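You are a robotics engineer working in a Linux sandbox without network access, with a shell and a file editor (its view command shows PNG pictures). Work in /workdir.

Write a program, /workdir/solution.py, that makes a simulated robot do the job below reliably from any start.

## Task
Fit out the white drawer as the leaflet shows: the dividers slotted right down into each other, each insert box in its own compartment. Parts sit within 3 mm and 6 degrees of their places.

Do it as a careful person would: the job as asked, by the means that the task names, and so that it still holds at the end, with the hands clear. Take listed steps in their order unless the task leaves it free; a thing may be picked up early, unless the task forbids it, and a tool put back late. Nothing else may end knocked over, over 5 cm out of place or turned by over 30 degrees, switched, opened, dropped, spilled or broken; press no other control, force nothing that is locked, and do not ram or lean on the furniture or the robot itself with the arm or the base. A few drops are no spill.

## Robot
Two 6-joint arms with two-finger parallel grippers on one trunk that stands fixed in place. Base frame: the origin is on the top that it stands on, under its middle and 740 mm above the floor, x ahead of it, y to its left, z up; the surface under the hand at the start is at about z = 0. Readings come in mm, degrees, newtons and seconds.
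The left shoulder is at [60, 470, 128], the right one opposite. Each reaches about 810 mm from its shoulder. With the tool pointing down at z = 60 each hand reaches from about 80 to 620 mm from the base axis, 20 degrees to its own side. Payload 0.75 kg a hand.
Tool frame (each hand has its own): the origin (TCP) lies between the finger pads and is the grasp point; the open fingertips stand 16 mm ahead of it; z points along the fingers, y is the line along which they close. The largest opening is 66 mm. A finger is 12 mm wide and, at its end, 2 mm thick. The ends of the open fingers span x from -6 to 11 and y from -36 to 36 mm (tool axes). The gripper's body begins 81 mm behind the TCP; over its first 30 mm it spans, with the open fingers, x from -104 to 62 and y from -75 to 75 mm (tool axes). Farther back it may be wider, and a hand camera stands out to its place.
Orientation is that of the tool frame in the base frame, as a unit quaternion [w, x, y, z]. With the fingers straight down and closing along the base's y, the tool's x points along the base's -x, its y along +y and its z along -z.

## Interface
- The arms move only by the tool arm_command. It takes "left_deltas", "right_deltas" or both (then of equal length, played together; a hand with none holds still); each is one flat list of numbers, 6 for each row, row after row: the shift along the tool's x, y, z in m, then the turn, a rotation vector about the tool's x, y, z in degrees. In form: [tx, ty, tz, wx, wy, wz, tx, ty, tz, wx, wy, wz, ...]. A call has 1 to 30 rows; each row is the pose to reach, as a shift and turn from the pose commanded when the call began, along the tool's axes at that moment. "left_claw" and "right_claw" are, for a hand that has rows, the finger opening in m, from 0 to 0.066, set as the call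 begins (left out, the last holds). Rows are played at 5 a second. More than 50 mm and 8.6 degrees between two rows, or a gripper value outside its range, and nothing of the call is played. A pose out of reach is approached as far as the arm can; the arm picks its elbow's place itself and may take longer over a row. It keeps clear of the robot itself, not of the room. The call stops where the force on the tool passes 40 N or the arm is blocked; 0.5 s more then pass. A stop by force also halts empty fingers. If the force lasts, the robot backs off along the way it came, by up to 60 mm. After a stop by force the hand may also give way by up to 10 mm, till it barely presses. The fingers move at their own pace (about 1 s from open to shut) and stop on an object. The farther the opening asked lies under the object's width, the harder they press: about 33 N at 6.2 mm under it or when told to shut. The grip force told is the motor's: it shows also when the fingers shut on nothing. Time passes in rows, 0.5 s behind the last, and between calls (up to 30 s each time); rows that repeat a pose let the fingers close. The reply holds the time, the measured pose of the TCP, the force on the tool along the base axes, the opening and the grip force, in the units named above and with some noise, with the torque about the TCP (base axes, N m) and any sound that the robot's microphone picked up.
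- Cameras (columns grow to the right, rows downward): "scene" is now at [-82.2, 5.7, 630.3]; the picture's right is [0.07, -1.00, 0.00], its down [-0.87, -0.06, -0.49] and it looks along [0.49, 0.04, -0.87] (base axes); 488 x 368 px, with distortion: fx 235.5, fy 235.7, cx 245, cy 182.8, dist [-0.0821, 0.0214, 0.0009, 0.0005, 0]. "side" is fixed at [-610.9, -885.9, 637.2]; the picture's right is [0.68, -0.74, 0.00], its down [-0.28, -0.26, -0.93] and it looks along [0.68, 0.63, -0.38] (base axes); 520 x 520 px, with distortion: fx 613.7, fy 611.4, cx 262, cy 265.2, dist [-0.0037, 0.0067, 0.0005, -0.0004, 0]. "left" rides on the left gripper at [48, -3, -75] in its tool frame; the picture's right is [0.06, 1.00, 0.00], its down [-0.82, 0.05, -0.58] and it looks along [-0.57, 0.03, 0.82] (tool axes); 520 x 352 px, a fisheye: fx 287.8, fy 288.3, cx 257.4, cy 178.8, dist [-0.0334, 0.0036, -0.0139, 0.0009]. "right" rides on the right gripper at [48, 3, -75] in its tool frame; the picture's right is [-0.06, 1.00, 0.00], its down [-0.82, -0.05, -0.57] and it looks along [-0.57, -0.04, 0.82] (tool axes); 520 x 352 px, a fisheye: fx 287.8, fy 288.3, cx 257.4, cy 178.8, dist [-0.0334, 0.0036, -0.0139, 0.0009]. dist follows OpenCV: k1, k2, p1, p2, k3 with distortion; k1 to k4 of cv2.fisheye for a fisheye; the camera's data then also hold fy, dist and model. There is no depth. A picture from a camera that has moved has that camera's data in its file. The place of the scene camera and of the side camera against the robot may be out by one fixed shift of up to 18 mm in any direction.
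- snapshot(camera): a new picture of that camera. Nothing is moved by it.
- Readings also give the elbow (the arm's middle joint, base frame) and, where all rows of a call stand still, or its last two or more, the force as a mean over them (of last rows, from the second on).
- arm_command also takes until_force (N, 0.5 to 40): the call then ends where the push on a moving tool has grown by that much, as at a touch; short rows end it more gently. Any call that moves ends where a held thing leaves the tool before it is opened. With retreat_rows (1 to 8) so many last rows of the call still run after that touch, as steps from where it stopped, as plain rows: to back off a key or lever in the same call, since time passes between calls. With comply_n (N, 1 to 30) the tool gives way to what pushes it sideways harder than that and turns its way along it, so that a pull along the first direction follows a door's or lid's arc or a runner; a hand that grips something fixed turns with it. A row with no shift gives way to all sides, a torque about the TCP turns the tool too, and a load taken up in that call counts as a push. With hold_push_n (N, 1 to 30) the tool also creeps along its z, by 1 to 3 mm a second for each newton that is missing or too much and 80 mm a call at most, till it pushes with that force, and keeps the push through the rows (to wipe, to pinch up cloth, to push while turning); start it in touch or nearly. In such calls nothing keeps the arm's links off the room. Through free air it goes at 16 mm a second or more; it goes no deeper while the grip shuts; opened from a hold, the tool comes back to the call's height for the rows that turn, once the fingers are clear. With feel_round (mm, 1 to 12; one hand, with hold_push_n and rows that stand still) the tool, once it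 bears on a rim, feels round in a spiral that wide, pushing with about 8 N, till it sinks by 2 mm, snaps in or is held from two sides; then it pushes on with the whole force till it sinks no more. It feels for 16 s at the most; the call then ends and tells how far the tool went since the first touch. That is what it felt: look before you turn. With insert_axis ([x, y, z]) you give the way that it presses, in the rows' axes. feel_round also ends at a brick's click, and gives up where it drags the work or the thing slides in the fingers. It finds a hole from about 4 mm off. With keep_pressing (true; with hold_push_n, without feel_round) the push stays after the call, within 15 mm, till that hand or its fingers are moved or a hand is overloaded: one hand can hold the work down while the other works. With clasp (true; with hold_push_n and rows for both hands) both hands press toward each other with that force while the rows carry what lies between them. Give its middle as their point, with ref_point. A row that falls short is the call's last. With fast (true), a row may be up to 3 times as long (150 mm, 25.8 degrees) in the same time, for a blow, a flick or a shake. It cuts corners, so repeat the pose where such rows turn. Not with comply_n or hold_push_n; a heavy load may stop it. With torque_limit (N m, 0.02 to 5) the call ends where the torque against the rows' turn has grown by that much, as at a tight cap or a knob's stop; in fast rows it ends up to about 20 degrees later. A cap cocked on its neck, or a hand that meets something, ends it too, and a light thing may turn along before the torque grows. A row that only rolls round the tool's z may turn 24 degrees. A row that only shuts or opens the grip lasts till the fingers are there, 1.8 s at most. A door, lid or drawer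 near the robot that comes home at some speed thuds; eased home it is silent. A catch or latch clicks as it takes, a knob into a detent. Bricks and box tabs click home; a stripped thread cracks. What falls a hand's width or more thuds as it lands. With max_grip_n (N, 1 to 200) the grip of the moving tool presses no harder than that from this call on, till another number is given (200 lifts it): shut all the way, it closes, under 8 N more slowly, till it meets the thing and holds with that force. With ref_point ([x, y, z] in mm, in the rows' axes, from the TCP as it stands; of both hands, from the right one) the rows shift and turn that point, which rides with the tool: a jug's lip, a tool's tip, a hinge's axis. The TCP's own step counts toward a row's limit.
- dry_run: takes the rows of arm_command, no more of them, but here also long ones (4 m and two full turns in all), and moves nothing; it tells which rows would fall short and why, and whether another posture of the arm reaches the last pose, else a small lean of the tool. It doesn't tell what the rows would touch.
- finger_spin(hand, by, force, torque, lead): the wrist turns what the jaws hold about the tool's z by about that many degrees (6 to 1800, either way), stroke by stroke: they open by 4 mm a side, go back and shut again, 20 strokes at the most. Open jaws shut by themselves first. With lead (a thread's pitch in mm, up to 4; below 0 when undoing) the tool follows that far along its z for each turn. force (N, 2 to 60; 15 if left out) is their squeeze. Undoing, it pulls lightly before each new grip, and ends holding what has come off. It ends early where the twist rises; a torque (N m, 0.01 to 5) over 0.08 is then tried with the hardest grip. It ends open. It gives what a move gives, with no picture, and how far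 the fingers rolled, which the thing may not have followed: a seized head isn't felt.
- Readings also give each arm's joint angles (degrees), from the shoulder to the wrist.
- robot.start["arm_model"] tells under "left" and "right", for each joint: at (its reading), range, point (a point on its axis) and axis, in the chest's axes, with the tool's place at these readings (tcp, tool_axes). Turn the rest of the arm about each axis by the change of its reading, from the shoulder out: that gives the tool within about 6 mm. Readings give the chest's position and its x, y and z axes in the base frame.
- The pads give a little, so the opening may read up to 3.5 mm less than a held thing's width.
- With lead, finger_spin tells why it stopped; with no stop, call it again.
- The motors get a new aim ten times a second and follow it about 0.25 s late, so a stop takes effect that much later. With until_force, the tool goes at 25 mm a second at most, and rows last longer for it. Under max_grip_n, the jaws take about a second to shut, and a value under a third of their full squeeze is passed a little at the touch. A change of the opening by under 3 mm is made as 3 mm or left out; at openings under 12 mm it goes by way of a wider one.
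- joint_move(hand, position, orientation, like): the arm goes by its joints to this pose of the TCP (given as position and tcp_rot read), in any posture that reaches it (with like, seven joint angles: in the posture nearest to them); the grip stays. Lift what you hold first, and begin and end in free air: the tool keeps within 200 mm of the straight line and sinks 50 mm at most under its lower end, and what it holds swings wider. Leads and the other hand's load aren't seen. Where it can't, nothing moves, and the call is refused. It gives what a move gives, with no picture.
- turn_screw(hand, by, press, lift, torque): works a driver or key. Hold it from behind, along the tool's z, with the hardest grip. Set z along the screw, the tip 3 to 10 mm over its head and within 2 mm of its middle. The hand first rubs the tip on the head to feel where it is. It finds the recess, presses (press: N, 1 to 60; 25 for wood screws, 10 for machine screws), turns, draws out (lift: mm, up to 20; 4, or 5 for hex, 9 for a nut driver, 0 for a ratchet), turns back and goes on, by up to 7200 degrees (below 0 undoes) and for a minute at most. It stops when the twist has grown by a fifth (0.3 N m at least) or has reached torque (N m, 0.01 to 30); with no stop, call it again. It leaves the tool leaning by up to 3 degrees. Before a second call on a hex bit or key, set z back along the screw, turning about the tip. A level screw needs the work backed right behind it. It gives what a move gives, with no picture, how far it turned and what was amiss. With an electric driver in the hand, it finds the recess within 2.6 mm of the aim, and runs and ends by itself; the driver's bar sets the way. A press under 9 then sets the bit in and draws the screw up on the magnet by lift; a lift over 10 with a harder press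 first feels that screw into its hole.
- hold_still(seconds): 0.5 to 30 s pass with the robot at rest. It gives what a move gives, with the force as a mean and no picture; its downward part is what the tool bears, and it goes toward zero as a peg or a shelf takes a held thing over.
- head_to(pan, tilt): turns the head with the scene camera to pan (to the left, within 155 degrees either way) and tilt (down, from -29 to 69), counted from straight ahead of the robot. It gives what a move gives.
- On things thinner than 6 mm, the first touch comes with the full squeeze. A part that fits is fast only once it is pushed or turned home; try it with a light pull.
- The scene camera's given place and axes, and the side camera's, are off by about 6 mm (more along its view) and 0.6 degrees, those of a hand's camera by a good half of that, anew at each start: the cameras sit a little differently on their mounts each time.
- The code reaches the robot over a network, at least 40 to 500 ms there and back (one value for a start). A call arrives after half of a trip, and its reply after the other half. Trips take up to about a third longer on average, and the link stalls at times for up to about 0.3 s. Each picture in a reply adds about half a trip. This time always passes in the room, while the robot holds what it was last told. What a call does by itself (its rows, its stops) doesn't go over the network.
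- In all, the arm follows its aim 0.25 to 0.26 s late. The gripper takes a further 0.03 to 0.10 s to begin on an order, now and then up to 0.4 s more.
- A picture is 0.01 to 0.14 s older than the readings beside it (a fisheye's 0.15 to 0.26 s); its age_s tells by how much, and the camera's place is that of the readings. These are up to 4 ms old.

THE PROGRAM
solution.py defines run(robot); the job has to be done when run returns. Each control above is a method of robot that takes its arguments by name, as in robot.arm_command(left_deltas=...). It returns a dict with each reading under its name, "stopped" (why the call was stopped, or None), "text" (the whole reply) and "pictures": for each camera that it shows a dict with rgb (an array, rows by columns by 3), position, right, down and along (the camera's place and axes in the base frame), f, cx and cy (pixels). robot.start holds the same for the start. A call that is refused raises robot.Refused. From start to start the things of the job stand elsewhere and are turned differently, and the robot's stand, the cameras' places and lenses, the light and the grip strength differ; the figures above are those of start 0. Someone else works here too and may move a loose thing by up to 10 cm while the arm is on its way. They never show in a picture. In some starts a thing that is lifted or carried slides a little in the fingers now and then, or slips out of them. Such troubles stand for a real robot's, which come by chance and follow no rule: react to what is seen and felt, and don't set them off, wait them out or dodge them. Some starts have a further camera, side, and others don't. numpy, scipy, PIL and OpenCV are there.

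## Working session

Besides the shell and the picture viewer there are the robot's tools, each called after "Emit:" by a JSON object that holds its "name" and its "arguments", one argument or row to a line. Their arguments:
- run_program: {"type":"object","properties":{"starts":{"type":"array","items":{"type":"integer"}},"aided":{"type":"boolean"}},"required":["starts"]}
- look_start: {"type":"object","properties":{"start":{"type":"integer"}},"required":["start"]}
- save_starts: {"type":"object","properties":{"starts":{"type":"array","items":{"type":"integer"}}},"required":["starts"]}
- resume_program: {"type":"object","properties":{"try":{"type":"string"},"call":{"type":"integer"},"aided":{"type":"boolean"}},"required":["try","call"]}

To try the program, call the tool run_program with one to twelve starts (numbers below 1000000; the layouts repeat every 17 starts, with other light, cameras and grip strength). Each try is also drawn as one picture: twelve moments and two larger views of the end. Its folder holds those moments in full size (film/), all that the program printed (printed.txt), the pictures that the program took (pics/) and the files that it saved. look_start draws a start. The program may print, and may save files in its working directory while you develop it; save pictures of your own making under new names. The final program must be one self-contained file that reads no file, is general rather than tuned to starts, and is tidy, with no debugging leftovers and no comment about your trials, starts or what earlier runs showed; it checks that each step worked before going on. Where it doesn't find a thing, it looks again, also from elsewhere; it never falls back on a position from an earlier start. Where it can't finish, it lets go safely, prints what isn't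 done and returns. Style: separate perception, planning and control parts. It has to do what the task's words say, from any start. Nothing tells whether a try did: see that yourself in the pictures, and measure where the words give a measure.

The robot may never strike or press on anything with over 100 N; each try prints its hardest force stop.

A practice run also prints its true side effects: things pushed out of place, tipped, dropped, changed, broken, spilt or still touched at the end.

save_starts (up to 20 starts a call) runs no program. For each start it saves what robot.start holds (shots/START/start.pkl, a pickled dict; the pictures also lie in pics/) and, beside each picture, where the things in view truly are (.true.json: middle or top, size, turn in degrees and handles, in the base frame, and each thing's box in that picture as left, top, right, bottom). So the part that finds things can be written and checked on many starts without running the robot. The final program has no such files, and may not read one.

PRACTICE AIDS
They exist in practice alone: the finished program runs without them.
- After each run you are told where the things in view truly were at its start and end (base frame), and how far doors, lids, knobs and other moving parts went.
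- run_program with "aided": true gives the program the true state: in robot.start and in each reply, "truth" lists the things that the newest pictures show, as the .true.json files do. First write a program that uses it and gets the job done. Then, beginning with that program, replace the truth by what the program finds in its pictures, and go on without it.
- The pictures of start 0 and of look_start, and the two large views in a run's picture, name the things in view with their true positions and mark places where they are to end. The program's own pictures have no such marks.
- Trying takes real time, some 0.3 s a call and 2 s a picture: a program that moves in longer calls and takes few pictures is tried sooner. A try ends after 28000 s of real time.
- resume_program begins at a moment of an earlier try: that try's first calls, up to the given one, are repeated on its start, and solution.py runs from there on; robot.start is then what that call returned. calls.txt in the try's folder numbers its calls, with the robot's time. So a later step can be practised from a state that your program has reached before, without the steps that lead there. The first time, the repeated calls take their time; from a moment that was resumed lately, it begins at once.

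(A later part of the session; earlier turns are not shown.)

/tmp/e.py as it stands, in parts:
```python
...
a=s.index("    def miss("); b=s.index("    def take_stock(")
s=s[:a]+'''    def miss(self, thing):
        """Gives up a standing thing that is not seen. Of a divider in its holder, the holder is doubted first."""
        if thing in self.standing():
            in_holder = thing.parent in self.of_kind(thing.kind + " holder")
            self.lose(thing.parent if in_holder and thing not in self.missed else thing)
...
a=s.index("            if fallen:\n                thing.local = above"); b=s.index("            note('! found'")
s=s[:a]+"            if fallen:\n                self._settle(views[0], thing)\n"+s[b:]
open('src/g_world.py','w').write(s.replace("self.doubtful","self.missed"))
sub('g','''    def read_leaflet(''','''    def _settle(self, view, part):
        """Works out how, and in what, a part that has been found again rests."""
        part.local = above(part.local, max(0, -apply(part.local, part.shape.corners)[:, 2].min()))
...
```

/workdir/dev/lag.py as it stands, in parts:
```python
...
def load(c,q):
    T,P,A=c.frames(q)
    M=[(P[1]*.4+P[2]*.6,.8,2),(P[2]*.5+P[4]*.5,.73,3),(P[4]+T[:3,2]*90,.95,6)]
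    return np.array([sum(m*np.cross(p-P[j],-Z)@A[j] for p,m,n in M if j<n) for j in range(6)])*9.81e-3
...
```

```bash
cd /workdir && grep -n -E "inspect|stock|TROUBLE" runs/025_start256/log.txt | tail -12 | cut -c1-260; echo; grep -n -E "inspect|stock|TROUBLE" runs/025_start261/log.txt | tail -22 | cut -c1-260; cat > dev/b2.py <<'EOF'
import pickle,sys,numpy as np
np.set_printoptions(suppress=True,precision=1,linewidth=250)
def W(fr,i): return fr[i]['local'] if fr[i]['parent'] is None else W(fr,fr[i]['parent'])@fr[i]['local']
SE=[('red',(-81,-54)),('red',(81,54)),('blue',(27,-54)),('blue',(-27,0))]
d=sys.argv[1]; R=pickle.load(open(d+'/rec.pkl','rb'))['rec']
for n,r in enumerate(R):
    if n<int(sys.argv[2]) or n>int(sys.argv[3]): continue
    fr=r['after']; D=[i for i,f in enumerate(fr) if f['kind']=='drawer']
    if not D: continue
    s='%d %s %s'%(n,[p[1] for p in r['pics']][-1],fr[r['focus']]['kind'][:4] if r['focus'] is not None else '-')
    for k,seat in SE:
        t=' '*32
        for i,f in enumerate(fr):
            if f['kind']==k:
                T=np.linalg.inv(W(fr,D[0]))@W(fr,i); m=(T@[0,0,30,1])[:3]-[*seat,39]
                if np.linalg.norm(m)<12: t=' %s%5.1f%5.1f%5.1f y%5.1f t%4.1f    '%('*' if f['parent']!=D[0] else ' ',*m,(np.degrees(np.arctan2(T[1,0],T[0,0]))+45)%90-45,np.degrees(np.arccos(T[2,2])))
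        s+='|'+t[:31]
    tr=r['truth'] or []
    print(s)
EOF
python3 dev/b2.py runs/025_start256 100 196 | awk 'NR%3==0 || NR>85'
```

```text
486:[585 1099s] inspect 0.97 l 0.98/23 z-0.5 l 0.86/24 z-0.8 s 0.92/12 z-0.6 r 0.89/3 z-0.9 b 0.71/9 z-1.0 r 0.94/7 z0.0 b 0.69/9 z-0.4 s 0.94/18 z-0.3 s 0.97/15 z-0.7
488:[588 1109s] inspect 0.96 l 0.84/8 z-0.4 l 0.95/8 z-0.8 s 0.94/14 z-0.6 r 0.84/10 z-1.2 b 0.51/4 z-1.0 r 0.00/0 z0.0 b 0.00/0 z-0.4 s 0.79/1 z-0.1 s 0.00/0 z-0.7
489:[590 1115s] stock drawer 0.95 long holder 0.98 long 0.95 long 0.86 short holder 0.83 short 0.58 red 0.84 blue 0.79 red 0.89 blue 0.56 leaflet 0.00 short 0.74 short 0.44
490:[590 1115s] TROUBLE not every part sits right down
491:[596 1125s] stock drawer 0.94 long holder 0.98 long 0.95 long 0.86 short holder 0.86 short 0.58 red 0.84 blue 0.79 red 0.89 blue 0.61 leaflet 0.00 short 0.75 short 0.56
493:[598 1130s] inspect 0.96 l 0.98/26 z-0.8 l 0.86/24 z-1.4 s 0.96/12 z-0.5 r 0.81/3 z-1.1 b 0.64/9 z-0.9 r 0.90/7 z-0.2 b 0.68/9 z-0.8 s 0.95/18 z-0.1 s 0.97/15 z-0.7
495:[601 1140s] inspect 0.98 l 0.78/5 z-0.8 l 0.92/5 z-0.8 s 0.93/12 z-0.4 r 0.78/10 z-1.4 b 0.61/5 z-0.9 r 0.00/0 z-0.1 b 0.00/0 z-0.8 s 0.87/3 z-0.1 s 0.00/0 z-0.7
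525:[638 1205s] inspect 0.97 l 0.96/31 z-0.5 l 0.87/39 z-0.7 s 0.94/34 z-0.5 r 0.94/24 z-2.1 b 0.79/14 z-1.7 r 0.91/5 z-0.6 b 0.74/18 z-1.9 s 0.87/34 z-0.3 s 0.96/11 z-0.3
542:[663 1238s] inspect 0.98 l 0.94/30 z-0.3 l 0.90/42 z-0.9 s 0.93/33 z-0.6 r 0.84/35 z-1.7 b 0.86/15 z-1.5 r 0.91/4 z-0.7 b 0.73/18 z-2.0 s 0.90/37 z-0.3 s 0.89/10 z-0.9
545:[666 1249s] inspect 0.96 l 0.96/27 z-0.9 l 0.82/24 z-1.0 s 0.90/12 z-0.3 r 0.84/2 z-1.0 b 0.66/9 z-0.7 r 0.86/5 z-1.3 b 0.68/9 z-0.6 s 0.89/18 z-0.3 s 0.93/16 z-0.4
547:[669 1259s] inspect 0.98 l 0.78/5 z-0.8 l 0.90/4 z-0.5 s 0.92/10 z-0.4 r 0.79/11 z-1.8 b 0.67/5 z-0.6 r 0.00/0 z-1.3 b 0.00/0 z-0.6 s 0.84/2 z-0.1 s 0.00/0 z-0.4
548:[671 1265s] stock drawer 0.95 long holder 0.98 long 0.93 long 0.93 short holder 0.85 short 0.58 red 0.88 blue 0.77 red 0.89 blue 0.43 leaflet 0.00 short 0.69 short 0.67

313:[390 777s] inspect 0.98 l 0.95/78 z-0.2 l 0.93/86 z-0.4 s 0.98/37 z-1.1 s 0.99/51 z-0.6 s 0.97/44 z-0.3 r 0.89/18 z-0.6 r 0.89/22 z0.3 b 0.91/33 z-0.3
346:[431 862s] inspect 0.98 l 0.98/60 z-0.2 l 0.96/66 z-0.3 s 0.97/37 z-0.5 s 0.98/49 z-0.1 s 0.90/37 z-0.2 r 0.76/12 z-1.3 b 0.94/34 z-1.0 r 0.98/22 z-1.0 b 0.89/15 z-0.4
357:[447 888s] inspect 0.99 l 0.96/66 z-0.1 l 0.97/63 z-0.1 s 0.99/40 z-0.4 s 0.95/50 z-0.1 s 0.91/37 z-0.2 r 0.89/10 z-1.2 b 0.90/33 z-1.2 r 0.93/23 z-1.0 b 0.82/18 z-0.4
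389:[484 945s] inspect 0.98 l 0.97/60 z-0.1 l 0.97/62 z-0.1 s 0.99/39 z-0.5 s 0.96/49 z-0.2 s 0.91/37 z-0.2 r 0.73/11 z-1.1 b 0.88/30 z-0.8 r 0.94/23 z-1.0 b 0.86/16 z-0.4
402:[503 974s] inspect 0.98 l 0.97/63 z-0.1 l 0.96/61 z-0.1 s 0.99/40 z-0.4 s 0.93/50 z-0.2 s 0.92/37 z-0.2 r 0.80/12 z-1.2 b 0.82/30 z-0.9 r 0.94/22 z-1.0 b 0.90/16 z-0.2
405:[506 987s] inspect 0.94 l 0.92/13 z-0.2 l 0.97/16 z-0.0 s 0.00/0 z-0.4 s 0.80/8 z-0.2 s 0.85/13 z-0.2 r 0.77/6 z-0.4 b 0.67/7 z-0.6 r 0.32/0 z-0.9 b 0.78/4 z-0.3
407:[509 997s] inspect 0.93 l 0.74/21 z-0.7 l 0.96/12 z-0.4 s 0.96/23 z-1.1 s 0.98/23 z-1.0 s 0.93/7 z-0.7 r 0.81/5 z-0.4 b 0.34/1 z-0.5 r 0.90/6 z-0.5 b 0.83/9 z-0.4
408:[511 1004s] stock drawer 0.99 long holder 0.98 long 0.87 long 0.91 short holder 0.98 short 0.89 short 0.86 short 0.92 red 0.92 blue 0.74 red 0.94 blue 0.65 leaflet 0.00
409:[511 1004s] TROUBLE not every part sits right down
410:[514 1008s] stock drawer 0.99 long holder 0.98 long 0.94 long 0.92 short holder 0.98 short 0.84 short 0.86 short 0.92 red 0.92 blue 0.68 red 0.93 blue 0.70 leaflet 0.00
412:[516 1013s] inspect 0.92 l 0.92/14 z-0.3 l 0.93/16 z-0.1 s 0.00/0 z-1.3 s 0.79/8 z-0.9 s 0.91/13 z-0.1 r 0.92/5 z-0.3 b 0.67/7 z-0.6 r 0.00/0 z0.2 b 0.87/3 z-0.6
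414:[519 1024s] inspect 0.96 l 0.80/20 z-0.8 l 0.97/18 z-0.6 s 0.97/22 z-2.3 s 0.96/23 z-0.9 s 0.81/7 z-0.2 r 0.81/5 z-0.5 b 0.52/0 z-0.4 r 0.85/5 z0.3 b 0.79/9 z-0.4
442:[554 1089s] inspect 0.97 l 0.96/71 z-0.3 l 0.97/76 z-0.2 s 0.98/37 z-0.6 s 0.82/37 z-0.7 s 0.98/27 z-0.5 r 0.94/7 z-0.9 b 0.77/18 z-1.3 r 0.93/19 z-1.8 b 0.87/32 z-1.7
453:[570 1115s] inspect 0.98 l 0.94/68 z-0.4 l 0.98/78 z-0.3 s 0.99/38 z-0.6 s 0.80/37 z-0.8 s 0.98/25 z-0.6 r 0.89/7 z-1.1 b 0.80/19 z-0.7 r 0.92/17 z-1.8 b 0.83/27 z-1.7
482:[604 1173s] inspect 0.97 l 0.97/60 z-0.2 l 0.89/66 z-0.2 s 0.98/37 z-0.6 s 0.97/52 z-0.4 s 0.89/35 z-0.4 r 0.78/12 z-1.7 b 0.88/36 z-1.3 r 0.89/30 z-1.2 b 0.65/17 z-0.7
493:[620 1198s] inspect 0.96 l 0.98/58 z0.0 l 0.86/66 z-0.1 s 0.96/48 z-0.4 s 0.98/53 z-0.3 s 0.91/42 z-0.5 r 0.78/15 z-2.4 b 0.82/33 z-1.4 r 0.91/32 z-1.3 b 0.72/21 z-0.7
506:[639 1228s] inspect 0.95 l 0.99/60 z-0.1 l 0.85/66 z-0.0 s 0.97/53 z-0.2 s 0.97/57 z-0.2 s 0.91/42 z-0.6 r 0.76/14 z-2.5 b 0.78/29 z-1.6 r 0.90/31 z-1.4 b 0.76/21 z-0.3
537:[677 1299s] inspect 0.95 l 0.96/48 z-0.5 l 0.97/80 z-0.2 s 0.95/46 z-0.2 s 0.97/52 z-0.0 s 0.95/44 z-0.3 r 0.89/30 z-1.1 b 0.84/20 z-0.1 r 0.86/16 z-0.8 b 0.84/23 z-0.8
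548:[693 1325s] inspect 0.96 l 0.96/48 z-0.6 l 0.99/72 z-0.2 s 0.95/45 z-0.1 s 0.96/52 z-0.2 s 0.96/45 z-0.3 r 0.83/32 z-1.0 b 0.83/19 z-0.2 r 0.86/16 z-0.1 b 0.86/23 z-1.0
551:[696 1336s] inspect 0.91 l 0.97/13 z-0.3 l 0.92/16 z-0.1 s 0.00/0 z-0.1 s 0.86/8 z-0.4 s 0.91/13 z-0.2 r 0.89/5 z-0.0 b 0.53/7 z-0.4 r 0.00/0 z-0.4 b 0.82/3 z-0.1
553:[699 1346s] inspect 0.93 l 0.90/18 z-0.6 l 0.77/23 z-0.8 s 0.97/23 z-0.7 s 0.98/28 z-0.4 s 0.93/7 z-0.3 r 0.78/5 z0.4 b 0.75/2 z-0.4 r 0.86/6 z-0.1 b 0.87/11 z-0.4
554:[701 1352s] stock drawer 0.99 long holder 0.98 long 0.91 long 0.97 short holder 0.98 short 0.83 short 0.95 short 0.91 red 0.90 blue 0.79 red 0.88 blue 0.81 leaflet 0.00
102 307 red|                               |   -1.9 -0.4 -0.6 y  3.0 t 1.2 |                               |                               
105 317 red|                               | *  0.6 -0.2  1.8 y -0.1 t 0.6 |                               |                               
108 326 red|                               |   -0.2  0.6 -1.0 y  1.7 t 0.8 |                               |                               
111 332 red|                               |   -0.2  0.6 -0.9 y  1.7 t 0.8 |                               |                               
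114 340 draw|                               |   -0.2  0.6 -0.9 y  1.7 t 0.8 |                               |                               
117 349 red|                               |   -0.2  0.6 -0.8 y  1.8 t 0.9 |                               |                               
120 358 red| * -0.7 -1.3 10.1 y  0.1 t 0.3 |   -0.1  0.6 -0.7 y  1.9 t 1.0 |                               |                               
123 370 red|    1.6  0.3  0.3 y -0.3 t 0.3 |   -0.1  1.3 -0.8 y  2.2 t 1.3 |                               |                               
126 380 red| *  0.6 -2.0  0.4 y -0.2 t 2.7 |   -0.3  1.7 -1.1 y  2.4 t 1.6 |                               |                               
129 391 blue|   -1.1  1.5  0.2 y  0.1 t 0.4 |   -0.0  1.9 -1.4 y  2.5 t 1.8 |                               |                               
132 399 blue|   -1.1  1.5  0.2 y  0.1 t 0.4 |   -0.0  1.9 -1.4 y  2.5 t 1.8 |                               |                               
135 405 draw|   -1.1  1.4  0.2 y -0.0 t 0.4 |    0.2  1.1 -1.3 y  2.6 t 1.7 |                               |                               
138 414 blue|   -1.1  1.4  0.2 y -0.2 t 0.4 |    0.4  0.7 -1.0 y  2.6 t 1.7 |                               |                               
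141 425 blue|   -1.1  1.4  0.3 y -0.2 t 0.4 |    0.3  0.5 -0.8 y  2.8 t 1.8 |    1.2  0.1 -0.4 y -1.2 t 0.6 |                               
144 436 blue|   -1.1  1.4  0.3 y -0.3 t 0.4 |    0.0  1.3 -1.3 y  2.1 t 2.1 | * -0.7  1.0  4.0 y  0.1 t 0.7 |                               
147 445 blue|   -1.2  1.4  0.4 y -0.3 t 0.4 |    0.1  1.4 -1.2 y  2.0 t 2.1 | * -0.8  0.9  3.5 y  0.4 t 0.5 |                               
150 454 blue|   -1.2  1.4  0.3 y -0.1 t 0.4 |   -0.4  1.7 -2.0 y  1.9 t 2.5 |   -0.9  0.4 -0.1 y  0.6 t 0.6 |                               
153 463 blue|   -1.2  1.4  0.2 y -0.1 t 0.4 |   -0.5  1.3 -1.5 y  1.9 t 2.4 |                               |                               
156 468 blue|   -1.2  1.4  0.3 y  0.0 t 0.4 |   -0.5  1.2 -1.6 y  1.9 t 2.4 |                               |                               
159 477 blue|   -1.1  1.4  0.4 y  0.2 t 0.3 |   -0.5  1.1 -1.5 y  1.9 t 2.4 |                               |                               
162 488 blue|   -1.0  1.4  0.4 y  0.3 t 0.3 |   -0.5  0.7 -1.2 y  2.0 t 2.4 |                               |   -0.8  0.4 -1.0 y -0.3 t 0.7 
165 499 blue|   -0.8  1.6  0.4 y  1.0 t 0.2 |    0.3 -0.1 -0.6 y  2.1 t 2.3 |                               | *  1.0  1.5  3.0 y -0.7 t 0.4 
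168 509 blue|   -0.7  1.6  0.6 y  0.9 t 0.4 |    0.9  0.7 -0.8 y  1.6 t 2.3 |                               |    0.3 -0.4 -1.1 y  0.5 t 1.2 
171 515 blue|   -0.7  1.5  0.6 y  0.9 t 0.4 |    0.9  0.7 -0.8 y  1.6 t 2.3 |                               |    0.3 -0.4 -1.1 y  0.4 t 1.2 
174 525 blue|   -1.0  1.5  0.4 y  0.4 t 0.6 |    0.1  0.0 -0.7 y  1.0 t 1.8 |                               |    0.5 -0.5 -0.6 y  0.6 t 1.4 
177 533 blue|   -1.1  1.5  0.3 y  0.2 t 0.7 |    0.0  0.1 -0.8 y  1.0 t 1.7 |                               |    0.6 -0.5 -0.7 y  0.6 t 1.2 
180 538 draw|   -1.3  1.5  0.4 y  0.2 t 0.9 |    0.1 -0.1 -0.7 y  1.3 t 1.7 |                               |    0.5 -0.4 -0.8 y  0.6 t 1.1 
183 546 blue|   -1.3  1.5  0.4 y  0.3 t 1.0 |    0.1 -0.3 -0.5 y  1.4 t 1.9 |                               |    0.4 -0.4 -0.9 y  0.6 t 1.0 
185 552 blue|   -1.3  1.5  0.5 y  0.3 t 1.0 |    0.1 -0.3 -0.5 y  1.4 t 1.9 | *  0.0  0.5  1.0 y -0.1 t 0.4 |    0.4 -0.4 -0.9 y  0.6 t 0.9 
186 557 blue|   -1.3  1.5  0.5 y  0.3 t 1.0 |    0.1 -0.3 -0.5 y  1.4 t 1.9 |    0.2  0.6 -1.1 y -0.1 t 1.0 |    0.4 -0.4 -0.9 y  0.6 t 0.9 
187 561 blue|   -2.5  1.0 -1.0 y  0.5 t 0.8 |   -0.2 -0.8 -0.3 y  1.7 t 2.0 |    0.2  0.5 -1.0 y  0.0 t 1.3 |    0.1 -0.4 -1.2 y  0.4 t 0.6 
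188 564 blue|   -2.5  1.1 -1.0 y  0.5 t 0.8 |   -0.1 -0.8 -0.3 y  1.8 t 2.0 |    0.2  0.6 -0.8 y  0.1 t 1.2 |    0.0 -0.4 -1.0 y  0.4 t 0.5 
189 567 blue|   -2.5  1.1 -1.0 y  0.6 t 0.9 |   -0.1 -0.8 -0.4 y  1.9 t 2.0 |    0.2  0.6 -0.7 y  0.1 t 1.3 |    0.0 -0.3 -0.9 y  0.4 t 0.6 
190 571 blue|   -2.5  1.1 -1.0 y  0.6 t 0.8 |   -0.1 -0.8 -0.4 y  1.9 t 1.9 | *  1.2 -0.5  1.6 y  0.1 t 0.7 |    0.0 -0.3 -0.9 y  0.5 t 0.5 
191 574 blue|   -2.6  1.2 -1.0 y  0.6 t 0.9 |   -0.1 -0.7 -0.4 y  1.9 t 1.9 | *  1.4 -0.8  2.5 y  0.8 t 0.9 |    0.0 -0.3 -0.9 y  0.5 t 0.5 
192 577 blue|   -2.6  1.2 -1.0 y  0.6 t 0.8 |   -0.1 -0.7 -0.4 y  2.0 t 1.9 | *  0.9 -0.3  2.6 y  0.5 t 0.6 |    0.1 -0.2 -0.9 y  0.5 t 0.5 
193 582 blue|   -2.6  1.2 -1.0 y  0.7 t 0.9 |   -0.1 -0.8 -0.3 y  2.0 t 1.9 |    1.2 -0.4 -1.1 y  0.1 t 1.0 |    0.1 -0.2 -1.0 y  0.6 t 0.5 
194 585 draw|   -2.6  1.1 -1.1 y  0.8 t 1.0 |   -0.1 -1.0 -0.2 y  2.0 t 2.0 |    1.3 -0.2 -0.7 y  0.0 t 1.6 |    0.1 -0.2 -1.1 y  0.6 t 0.7 
195 588 long|   -2.7  1.1 -1.2 y  1.1 t 0.8 |    0.0 -0.8  0.0 y  2.1 t 2.2 |    1.1  0.3 -0.4 y  0.2 t 1.4 |    0.3 -0.3 -0.8 y  0.7 t 1.2 
196 598 draw|   -2.6  1.5 -1.4 y  1.4 t 0.9 |   -0.2 -0.1 -0.2 y  2.1 t 2.2 |    0.8  0.5 -0.7 y  0.3 t 1.3 |    0.3 -0.6 -0.8 y  0.3 t 1.4 
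```

View /workdir/runs/025_start251/film.png

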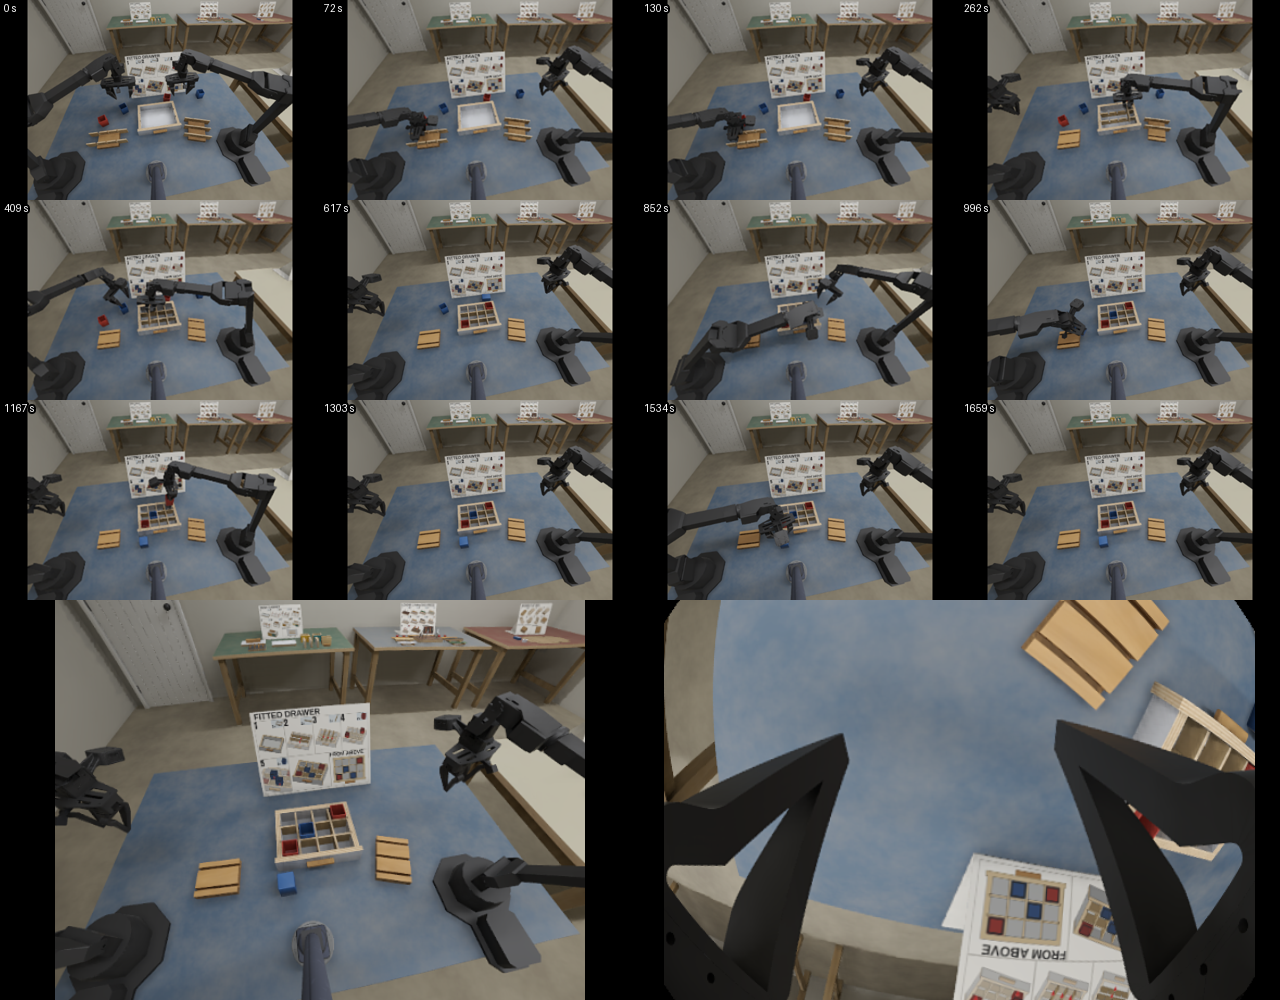

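```bash
cd /workdir && grep -n -E "search|found|SEARCH|HANDOVER" runs/025_start251/log.txt | cut -c1-170 | head -60; cat dev/mont.py; python3 - <<'EOF'
import sys,glob,cv2
sys.path.insert(0,'dev')
import numpy as np
fs=[f for n in (140,141,143,144,145,147,150,154,225,226,266,267) for f in sorted(glob.glob('runs/025_start251/o%03d_*.jpg'%n))[:1]]
ims=[]
for f in fs:
    im=cv2.resize(cv2.imread(f),(480,325)); cv2.putText(im,f[-14:],(5,20),0,0.6,(255,255,255),2); ims.append(im)
cv2.imwrite('view/a.png',np.vstack([np.hstack(ims[i:i+3]) for i in range(0,12,3)]))
EOF
cat src/f*.py | sed -n 1,215p
```

```text
3:[19 24s] search drawer 0.75 0.97
4:[19 24s] found drawer [282.5 -55.9  31. ] -89.98 0.00
5:[19 24s] search leaflet 0.70 0
6:[19 24s] found leaflet [577.9 -98.  130.5] -90.00 30.00
7:[19 24s] search long holder 0.88 0.97
8:[19 24s] found long holder [202.1 243.3  11. ] 89.11 0.00
9:[19 24s] search short holder 0.86 0.99
10:[19 24s] found short holder [ 177.4 -277.1   11. ] 71.85 0.00
11:[19 24s] search red 0.84 0.96
12:[19 24s] found red [316.2 286.3  30. ] 23.52 0.00
13:[19 24s] search blue 0.82 0.94
14:[19 24s] found blue [391.4 160.7  30. ] 26.55 0.00
15:[19 24s] search red 0.78 0.94
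16:[19 24s] found red [ 434.4 -144.6   30. ] -20.28 0.00
17:[19 24s] search blue 0.84 0.95
18:[19 24s] found blue [ 440.2 -398.5   30. ] 2.52 0.00
19:[19 24s] search leaflet 0.70 0
20:[19 24s] found leaflet [583.9 -98.  130.5] -90.00 30.00
37:[40 93s] search long 0.86 0.96 2021.63
38:[40 93s] ! found long [233.8 259.1  28.5] 89.87 0.68
39:[40 93s] SEARCH 6 True
313:[374 625s] search blue 0.73 0.97 1484.38
314:[374 625s] ! found blue [ 448.1 -135.5   23.5] 176.97 90.48
315:[374 625s] SEARCH 118 True
364:[435 719s] === HANDOVER blue right [ 0. -3. 30.] [-0.  1.  0.]
502:[609 1055s] search blue 0.50 0.74 1356.86
503:[609 1055s] ! found blue [144.1  47.5  35.9] -171.13 106.39
504:[609 1055s] SEARCH 188 True
590:[717 1210s] === HANDOVER blue left [ 3. -0. 30.] [-1.  0.  0.]
599:[735 1251s] search blue 0.50 0.75 1386.67
600:[735 1251s] ! found blue [143.7  47.5  36.2] 99.44 106.13
601:[735 1251s] SEARCH 230 True
606:[742 1275s] === HANDOVER blue left [ 0. -3. 30.] [0.  0.9 0.3]
619:[761 1312s] search blue 0.40 0.71 1239.47
620:[761 1312s] SEARCH 241 False
622:[763 1321s] search blue 0.36 0.73 1314.35
623:[763 1321s] SEARCH 243 False
625:[765 1331s] search blue 0.40 0.71 1281.43
626:[765 1331s] SEARCH 245 False
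628:[767 1341s] search blue 0.36 0.74 1331.31
629:[767 1341s] SEARCH 247 False
631:[770 1356s] search blue 0.40 0.75 1224.87
632:[770 1356s] SEARCH 249 False
634:[773 1369s] search blue 0.29 0.90 696.14
635:[773 1369s] SEARCH 251 False
637:[776 1379s] search blue 0.29 0.90 695.33
638:[776 1379s] SEARCH 253 False
642:[779 1389s] search blue 0.29 0.90 695.33
643:[779 1389s] SEARCH 257 False
645:[782 1399s] search blue 0.29 0.90 695.57
646:[782 1399s] SEARCH 259 False
651:[787 1413s] TROUBLE a blue insert box is not found
654:[794 1430s] search blue 0.42 0.74 1351.71
655:[794 1430s] ! found blue [144.1  47.6  33.1] 91.62 5.81
656:[794 1430s] SEARCH 263 True
673:[819 1501s] search blue 0.49 0.73 1360.24
674:[819 1501s] ! found blue [143.4  47.   36. ] 99.45 106.56
675:[819 1501s] SEARCH 270 True
680:[826 1524s] === HANDOVER blue left [ 0. -3. 30.] [0.  0.9 0.3]
688:[841 1559s] search blue 0.41 0.72 1308.23
import sys,cv2,numpy as np
def mont(ims,cols=3,scale=1.0,out='/workdir/view/m.png',labels=None):
    ims=[cv2.resize(i,None,fx=scale,fy=scale,interpolation=cv2.INTER_CUBIC if scale>1 else cv2.INTER_AREA) for i in ims]
    H=max(i.shape[0] for i in ims);W=max(i.shape[1] for i in ims)
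    rows=(len(ims)+cols-1)//cols
    M=np.zeros((rows*H,cols*W,3),np.uint8)
    for k,i in enumerate(ims):
        i=i.copy()
        if labels: cv2.putText(i,str(labels[k]),(4,16),0,0.5,(0,0,0),3);cv2.putText(i,str(labels[k]),(4,16),0,0.5,(0,255,255),1)
        M[k//cols*H:k//cols*H+i.shape[0],k%cols*W:k%cols*W+i.shape[1]]=i
    cv2.imwrite(out,M)
if __name__=='__main__':
    cols=int(sys.argv[1]);sc=float(sys.argv[2]);fs=sys.argv[3:]
    mont([cv2.imread(f) for f in fs],cols,sc,labels=[f.split('/')[-1][:-4] for f in fs])


# ======================================================================
# Perception: finding things on the table and reading the leaflet
# ======================================================================

STANDING = np.array([1, 1, 0.002, 0.002, 0.002, 1])      # what may vary of a thing that stands on a level top
PLAN_CENTRE, PLAN_SCALE = np.array([126.3, 0, 69.7]), 0.514      # the plan from above, on the leaflet
COMPARTMENTS = [(PITCH * (column - 1.5), PITCH * (row - 1)) for row in range(3) for column in range(4)]
# For the things that stand on the table: the turns worth trying.
TURNS = {"drawer": range(0, 360, 15), "long holder": range(0, 180, 15), "short holder": range(0, 180, 15),
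         "red": range(0, 90, 30), "blue": range(0, 90, 30)}


def in_reach(points):
    return (np.abs(np.asarray(points)[..., :2] - (370, 0)) < (350, 570)).all(-1)


def explained(view, things):
    """Mask of the pixels that show known things, but for the leaflet's foot: things may stand before that."""
    pixels = view.coarse(2)[0]
    distance, surface, _ = view.trace(things, pixels)
    low = distance > np.linalg.norm(view.on_level(pixels, 15.0) - view.camera.world[:3, 3], axis=-1)
    mask = np.isfinite(distance) & ~((surface == PAPER) & low)
    return cv2.dilate(cv2.resize(mask.astype(np.uint8), tuple(view.picture.size)), np.ones((3, 3), np.uint8))


def standing_poses(view, others, group):
    """The poses on the table of group[0], with what rides on it, in which the colours match a view best."""
    root, things, yaws = group[0], others + group, TURNS[group[0].kind]
    scale = 2 if root.kind in BOXES else 4
    rest = View(view.picture, view.camera, view.hidden | explained(view, others))

    def slid(x, y, yaw, seen, drawn, reach, scale):
        root.local = on_table(x, y, yaw)
        likeness, shift = seen.match_colours(drawn, group, reach, scale)
        step = view.on_level(view.project(root.middle) + shift, root.middle[2]) - root.middle
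        taken = any(other.contains(root.middle + step) for other in others if other.kind == root.kind)
        return likeness * (in_reach(root.middle + step) and not taken), x + step[0], y + step[1], yaw

    seeds, places = view.on_level(view.coarse(72)[0], 30.0).reshape(-1, 3), []
    matches = [slid(x, y, yaw, rest, group, 48, scale) for x, y, _ in seeds[in_reach(seeds)] for yaw in yaws]
    for _, x, y, _ in sorted(matches, reverse=True):
        if len(places) < 8 and all(np.hypot(x - place[0], y - place[1]) > 60 for place in places):
            places.append((x, y))
    spots = [max(slid(x, y, yaw, view, things, 16, scale) for yaw in yaws) for x, y in places]
    spots = [max(slid(x, y, yaw + way * yaws.step / 3, view, things, 8, scale // 2) for way in (-1, 0, 1))
             for _, x, y, yaw in spots]
    lookalikes = yaws if root.kind in BOXES else (0, 180) if root.kind == "drawer" else [0]
    return [on_table(x, y, yaw + way) for _, x, y, yaw in spots for way in lookalikes]


def colour_evidence(view, things, surfaces):
    """For each pixel of the halved picture, from 1 to -1: how much it is of the colour of one of the surfaces."""
    pixels, looks, shown = view.coarse(2)
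    surface = view.trace(things, pixels)[1]
    valid = (shown > 0) & (surface != PAPER) & in_reach(view.on_level(pixels, 0.0))
    cast = np.median((looks - LOOKS[surface])[valid], 0) if valid.any() else 0
    unlike = np.linalg.norm(unshaded((looks - cast)[..., None, :] - LOOKS)[..., :2], axis=-1)
    own = np.isin(range(len(LOOKS)), surfaces)
    return np.float32(np.clip((unlike[..., ~own].min(-1) - unlike[..., own].min(-1)) / 0.1, -1, 1) * valid)


class Relief:
    """How far the table reaches in an overview, and how high the things on it rise."""

    CELL, CORNER, CELLS = 2.0, np.array([0, -600]), (380, 600)

    def __init__(self, overview, things):
        cells = np.stack(np.meshgrid(*map(np.arange, self.CELLS)), -1) * self.CELL + self.CORNER
        heights, self.top = np.zeros((2, *cells.shape[:2]), np.float32)
        for thing in things:
            sky, T = thing.middle * (1, 1, 0) + 1e4 * Z, inverse(thing.world)
            near = np.linalg.norm(cells - sky[:2], axis=-1) < np.linalg.norm(np.ptp(thing.shape.extent, axis=0)) / 2
            rays = unit(np.insert(cells[near], 2, 0, axis=1) - sky)
            depth = -rays[:, 2] * thing.shape.cast(apply(T, sky), rays @ T[:3, :3].T)[0]
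            heights[near] = np.maximum(heights[near], sky[2] - depth)
        self.heights = cv2.erode(heights, np.ones((3, 3)))
        bare = ndimage.binary_opening(colour_evidence(overview, things, [TABLE]) > 0.2, np.ones((5, 5)))
        points = (overview.on_level(overview.coarse(2)[0][bare], 0.0)[:, :2] - self.CORNER) / self.CELL
        if len(points):
            cv2.fillConvexPoly(self.top, cv2.convexHull(points.astype(np.int32)), 1)

    def _read(self, layer, points):
        return sample(layer, (points[..., :2] - self.CORNER) / self.CELL, cv2.INTER_NEAREST)

    def over_table(self, points):
        return self._read(self.top, points)

    def clearance(self, points):
        return points[..., 2] - self._read(self.heights, points)


class Traces:
    """Where views (the last an overview) show a part's colour that no known thing explains, and how it may lie."""

    def __init__(self, views, things, kind):
        self.kind, self.size = kind, np.ptp(SHAPES[kind].extent, axis=0)
        self.centring = pose(-SHAPES[kind].extent.mean(0))
        self.points, self.areas = map(np.vstack, zip(*self._skin()))
        self.relief = Relief(views[-1], things)
        self.maps = [(view, *self._evidence(view, things)) for view in views]

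    def _skin(self):
        """Points over each face of the part's outline block, with the area and the normal that each stands for."""
        for axis, side in itertools.product(range(3), (-1, 1)):
            ticks = [((np.arange(n) + 0.5) / n - 0.5) * size for size, n in zip(self.size, self.size // 12 + 1)]
            ticks[axis] = [side * self.size[axis] / 2]
            points = np.array(list(itertools.product(*ticks)))
            area = self.size.prod() / self.size[axis] / len(points)
            yield points, np.tile(side * np.eye(3)[axis] * area, (len(points), 1))

    def _evidence(self, view, things):
        """The colour's evidence, but none for it where known things have that colour too; and their distance."""
        pixels, own = view.coarse(2)[0], np.append(SHAPES[self.kind].surfaces, [OAK] * (self.kind in DIVIDERS))
        distance, surface, _ = view.trace(things, pixels)
        known = ndimage.binary_dilation(np.isin(surface, own), np.ones((3, 3)))
        most = ~known * self.relief.over_table(view.on_level(pixels, 0.0))
        return np.minimum(colour_evidence(view, things, own), most), np.float32(np.minimum(distance, 1e4))

    def _placed(self, poses):
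        return np.einsum("nij,pj->npi", poses[:, :3, :3], self.points) + poses[:, None, :3, 3]

    def score(self, poses):
        """The area of unexplained colour that the part would explain, for poses of its middle."""
        points, areas, total = self._placed(poses), np.einsum("nij,pj->npi", poses[:, :3, :3], self.areas), 0
        for view, evidence, depth in self.maps:
            sight, pixels = view.camera.world[:3, 3] - points, (view.project(points) - 0.5) / 2
            distance = np.linalg.norm(sight, axis=-1)
            shown = (distance < sample(depth, pixels, cv2.INTER_NEAREST) + 5) & view.picture.covers(2 * pixels)
            facing = np.maximum((areas * sight).sum(-1), 0) / distance
            total = total + (facing * shown * sample(evidence, pixels)).sum(1)
        return total / len(self.maps)

    def hover(self, poses):
        """How far the part would be over what lies beneath it."""
        return self.relief.clearance(self._placed(poses)).min(1)

    def poses(self):
        """The likeliest poses, from a random search."""
        dice, spots = np.random.default_rng(0), []
        for view, evidence, _ in self.maps:
            weight = np.maximum(cv2.blur(evidence, (2, 2)), 1e-3).ravel().astype(float) ** 3
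            pixels = dice.choice(view.coarse(2)[0].reshape(-1, 2), 2500, p=weight / weight.sum())
            spots.append(view.on_level(pixels, 25.0))
        spots = np.vstack(spots)
        angles = dice.uniform(0, 180, (len(spots), 3)) * (1, 0, 1)
        angles[::2, 2] = 90 * np.round(angles[::2, 2] / 90)
        along = Rotation.from_euler("ZYX", angles, degrees=True).apply(X) * (self.size[0] - 30)
        states = np.c_[(spots + along * dice.uniform(-0.5, 0.5, (len(spots), 1)))[:, :2], angles]

        def laid(states):
            poses = np.tile(pose(), (len(states), 1, 1))
            poses[:, :3, :3] = Rotation.from_euler("ZYX", states[:, 2:], degrees=True).as_matrix()
            poses[:, :2, 3] = states[:, :2]
            poses[:, 2, 3] = -self.hover(poses)
            return poses

        states = states[np.argsort(-self.score(laid(states)))[:80]]
        for stride in np.geomspace(14, 1, 14):
            steps = dice.normal(0, stride, (12, *states.shape)) * (dice.random((12, *states.shape)) < 0.6)
            tries = np.r_[[states], states + steps * (1, 1, 100 / self.size[0], 60 / self.size[0], 2.5)]
            scores = self.score(laid(tries.reshape(-1, 5))).reshape(tries.shape[:2])
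            states = tries[scores.argmax(0), np.arange(len(states))]
        kept = []
        for new in laid(states)[np.argsort(-scores.max(0))]:
            if len(kept) < 4 and all(cdist(*self._placed(np.array([new, old]))).min(1).max() > 14 for old in kept):
                kept.append(new)
        flips = [turn(X, 0), turn(X, 180)]
        if self.kind in BOXES:
            flips += [turn(axis, way) for axis in (X, Y) for way in (-90, 90)]
        poses = [middle @ flip @ self.centring for middle in kept for flip in flips]
        return [T for T in poses if T[2, 2] > -0.8]         # a short fall does not stand it on its head


def misplaced_slots(view, things, divider):
    """The move, along or over, that brings a divider's slots to where a view shows them; None if none is needed."""
    T = divider.world
    slots, depths = (SHORT_AT, (29, 34, 39)) if divider.kind == "long" else (LONG_AT, (6, 11, 16))
    eye = apply(inverse(T), view.camera.world[:3, 3])
    shifts = sorted(range(-60, 61, 2), key=abs)
    moves = [pose(X * shift) @ flip for flip in (pose(), above(turn(X, 180), BOARD_HEIGHT)) for shift in shifts]
    points = np.array([[[(x + aside, 0, z) for z in depths] for x in slots] for aside in (-9, 0, 9)])
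    points = np.stack([apply(move, points) for move in moves], 1) + Y * np.sign(eye[1]) * BOARD / 2
    pixels = view.project(apply(T, points))
    shown = (view.shows(pixels) & (np.abs(unit(eye - points)[..., 1]) > 0.4)
             & (view.trace(things, pixels)[0] > np.linalg.norm(eye - points, axis=-1) - 5))
    before, slot, after = looks_of(sample(view.picture.rgb, pixels)) * TELLING
    contrast = np.linalg.norm(slot - (before + after) / 2, axis=-1) - 2 * np.linalg.norm(before - after, axis=-1)
    contrast = np.sqrt(np.maximum(contrast * shown.all(0), 0).min(-1)).sum(-1)
    note('  slots', contrast[:5].max(), contrast.max(), contrast.argmax())
    return moves[contrast.argmax()] if contrast.max() > 1.3 * contrast[:5].max() + 0.2 else None


def best_fit(belief, views, others, group, candidates, doubt, weigh):
    """Fits group[0], with what rides on it, from each candidate pose: the best one's merit, support and belief."""
    root, things = group[0], others + group
    start, results = belief.save(), [(0.0, 0.0, 0.0, None)]
    for candidate in candidates:
        root.local = candidate
        belief.reset(root, doubt, inverse(candidate) @ on_table(*root.middle[:2], yaw_of(candidate), root.middle[2]))
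        fit = belief.fit(views, things, group, (14, 10, 6, 3, 3) if views[0].picture.fisheye else (8, 4, 3, 3))
        likeness = np.mean([view.match_colours(things, group, 0, 1 + view.picture.fisheye)[0] for view in views])
        merit = fit.support() * likeness
        results.append((merit * weigh(fit), merit, fit.support(), belief.save()))
        belief.restore(start)
    return max(results, key=lambda result: result[0])[1:]


def find_standing(belief, views, others, group, within):
    """The belief with group[0] and its riders at their place on the table, or None if they aren't seen."""
    root, last = group[0], group[0].local
    candidates = [last] + [T for T in standing_poses(views[0], others, group) if gap(last, T)[0] < within]
    root.local = last
```

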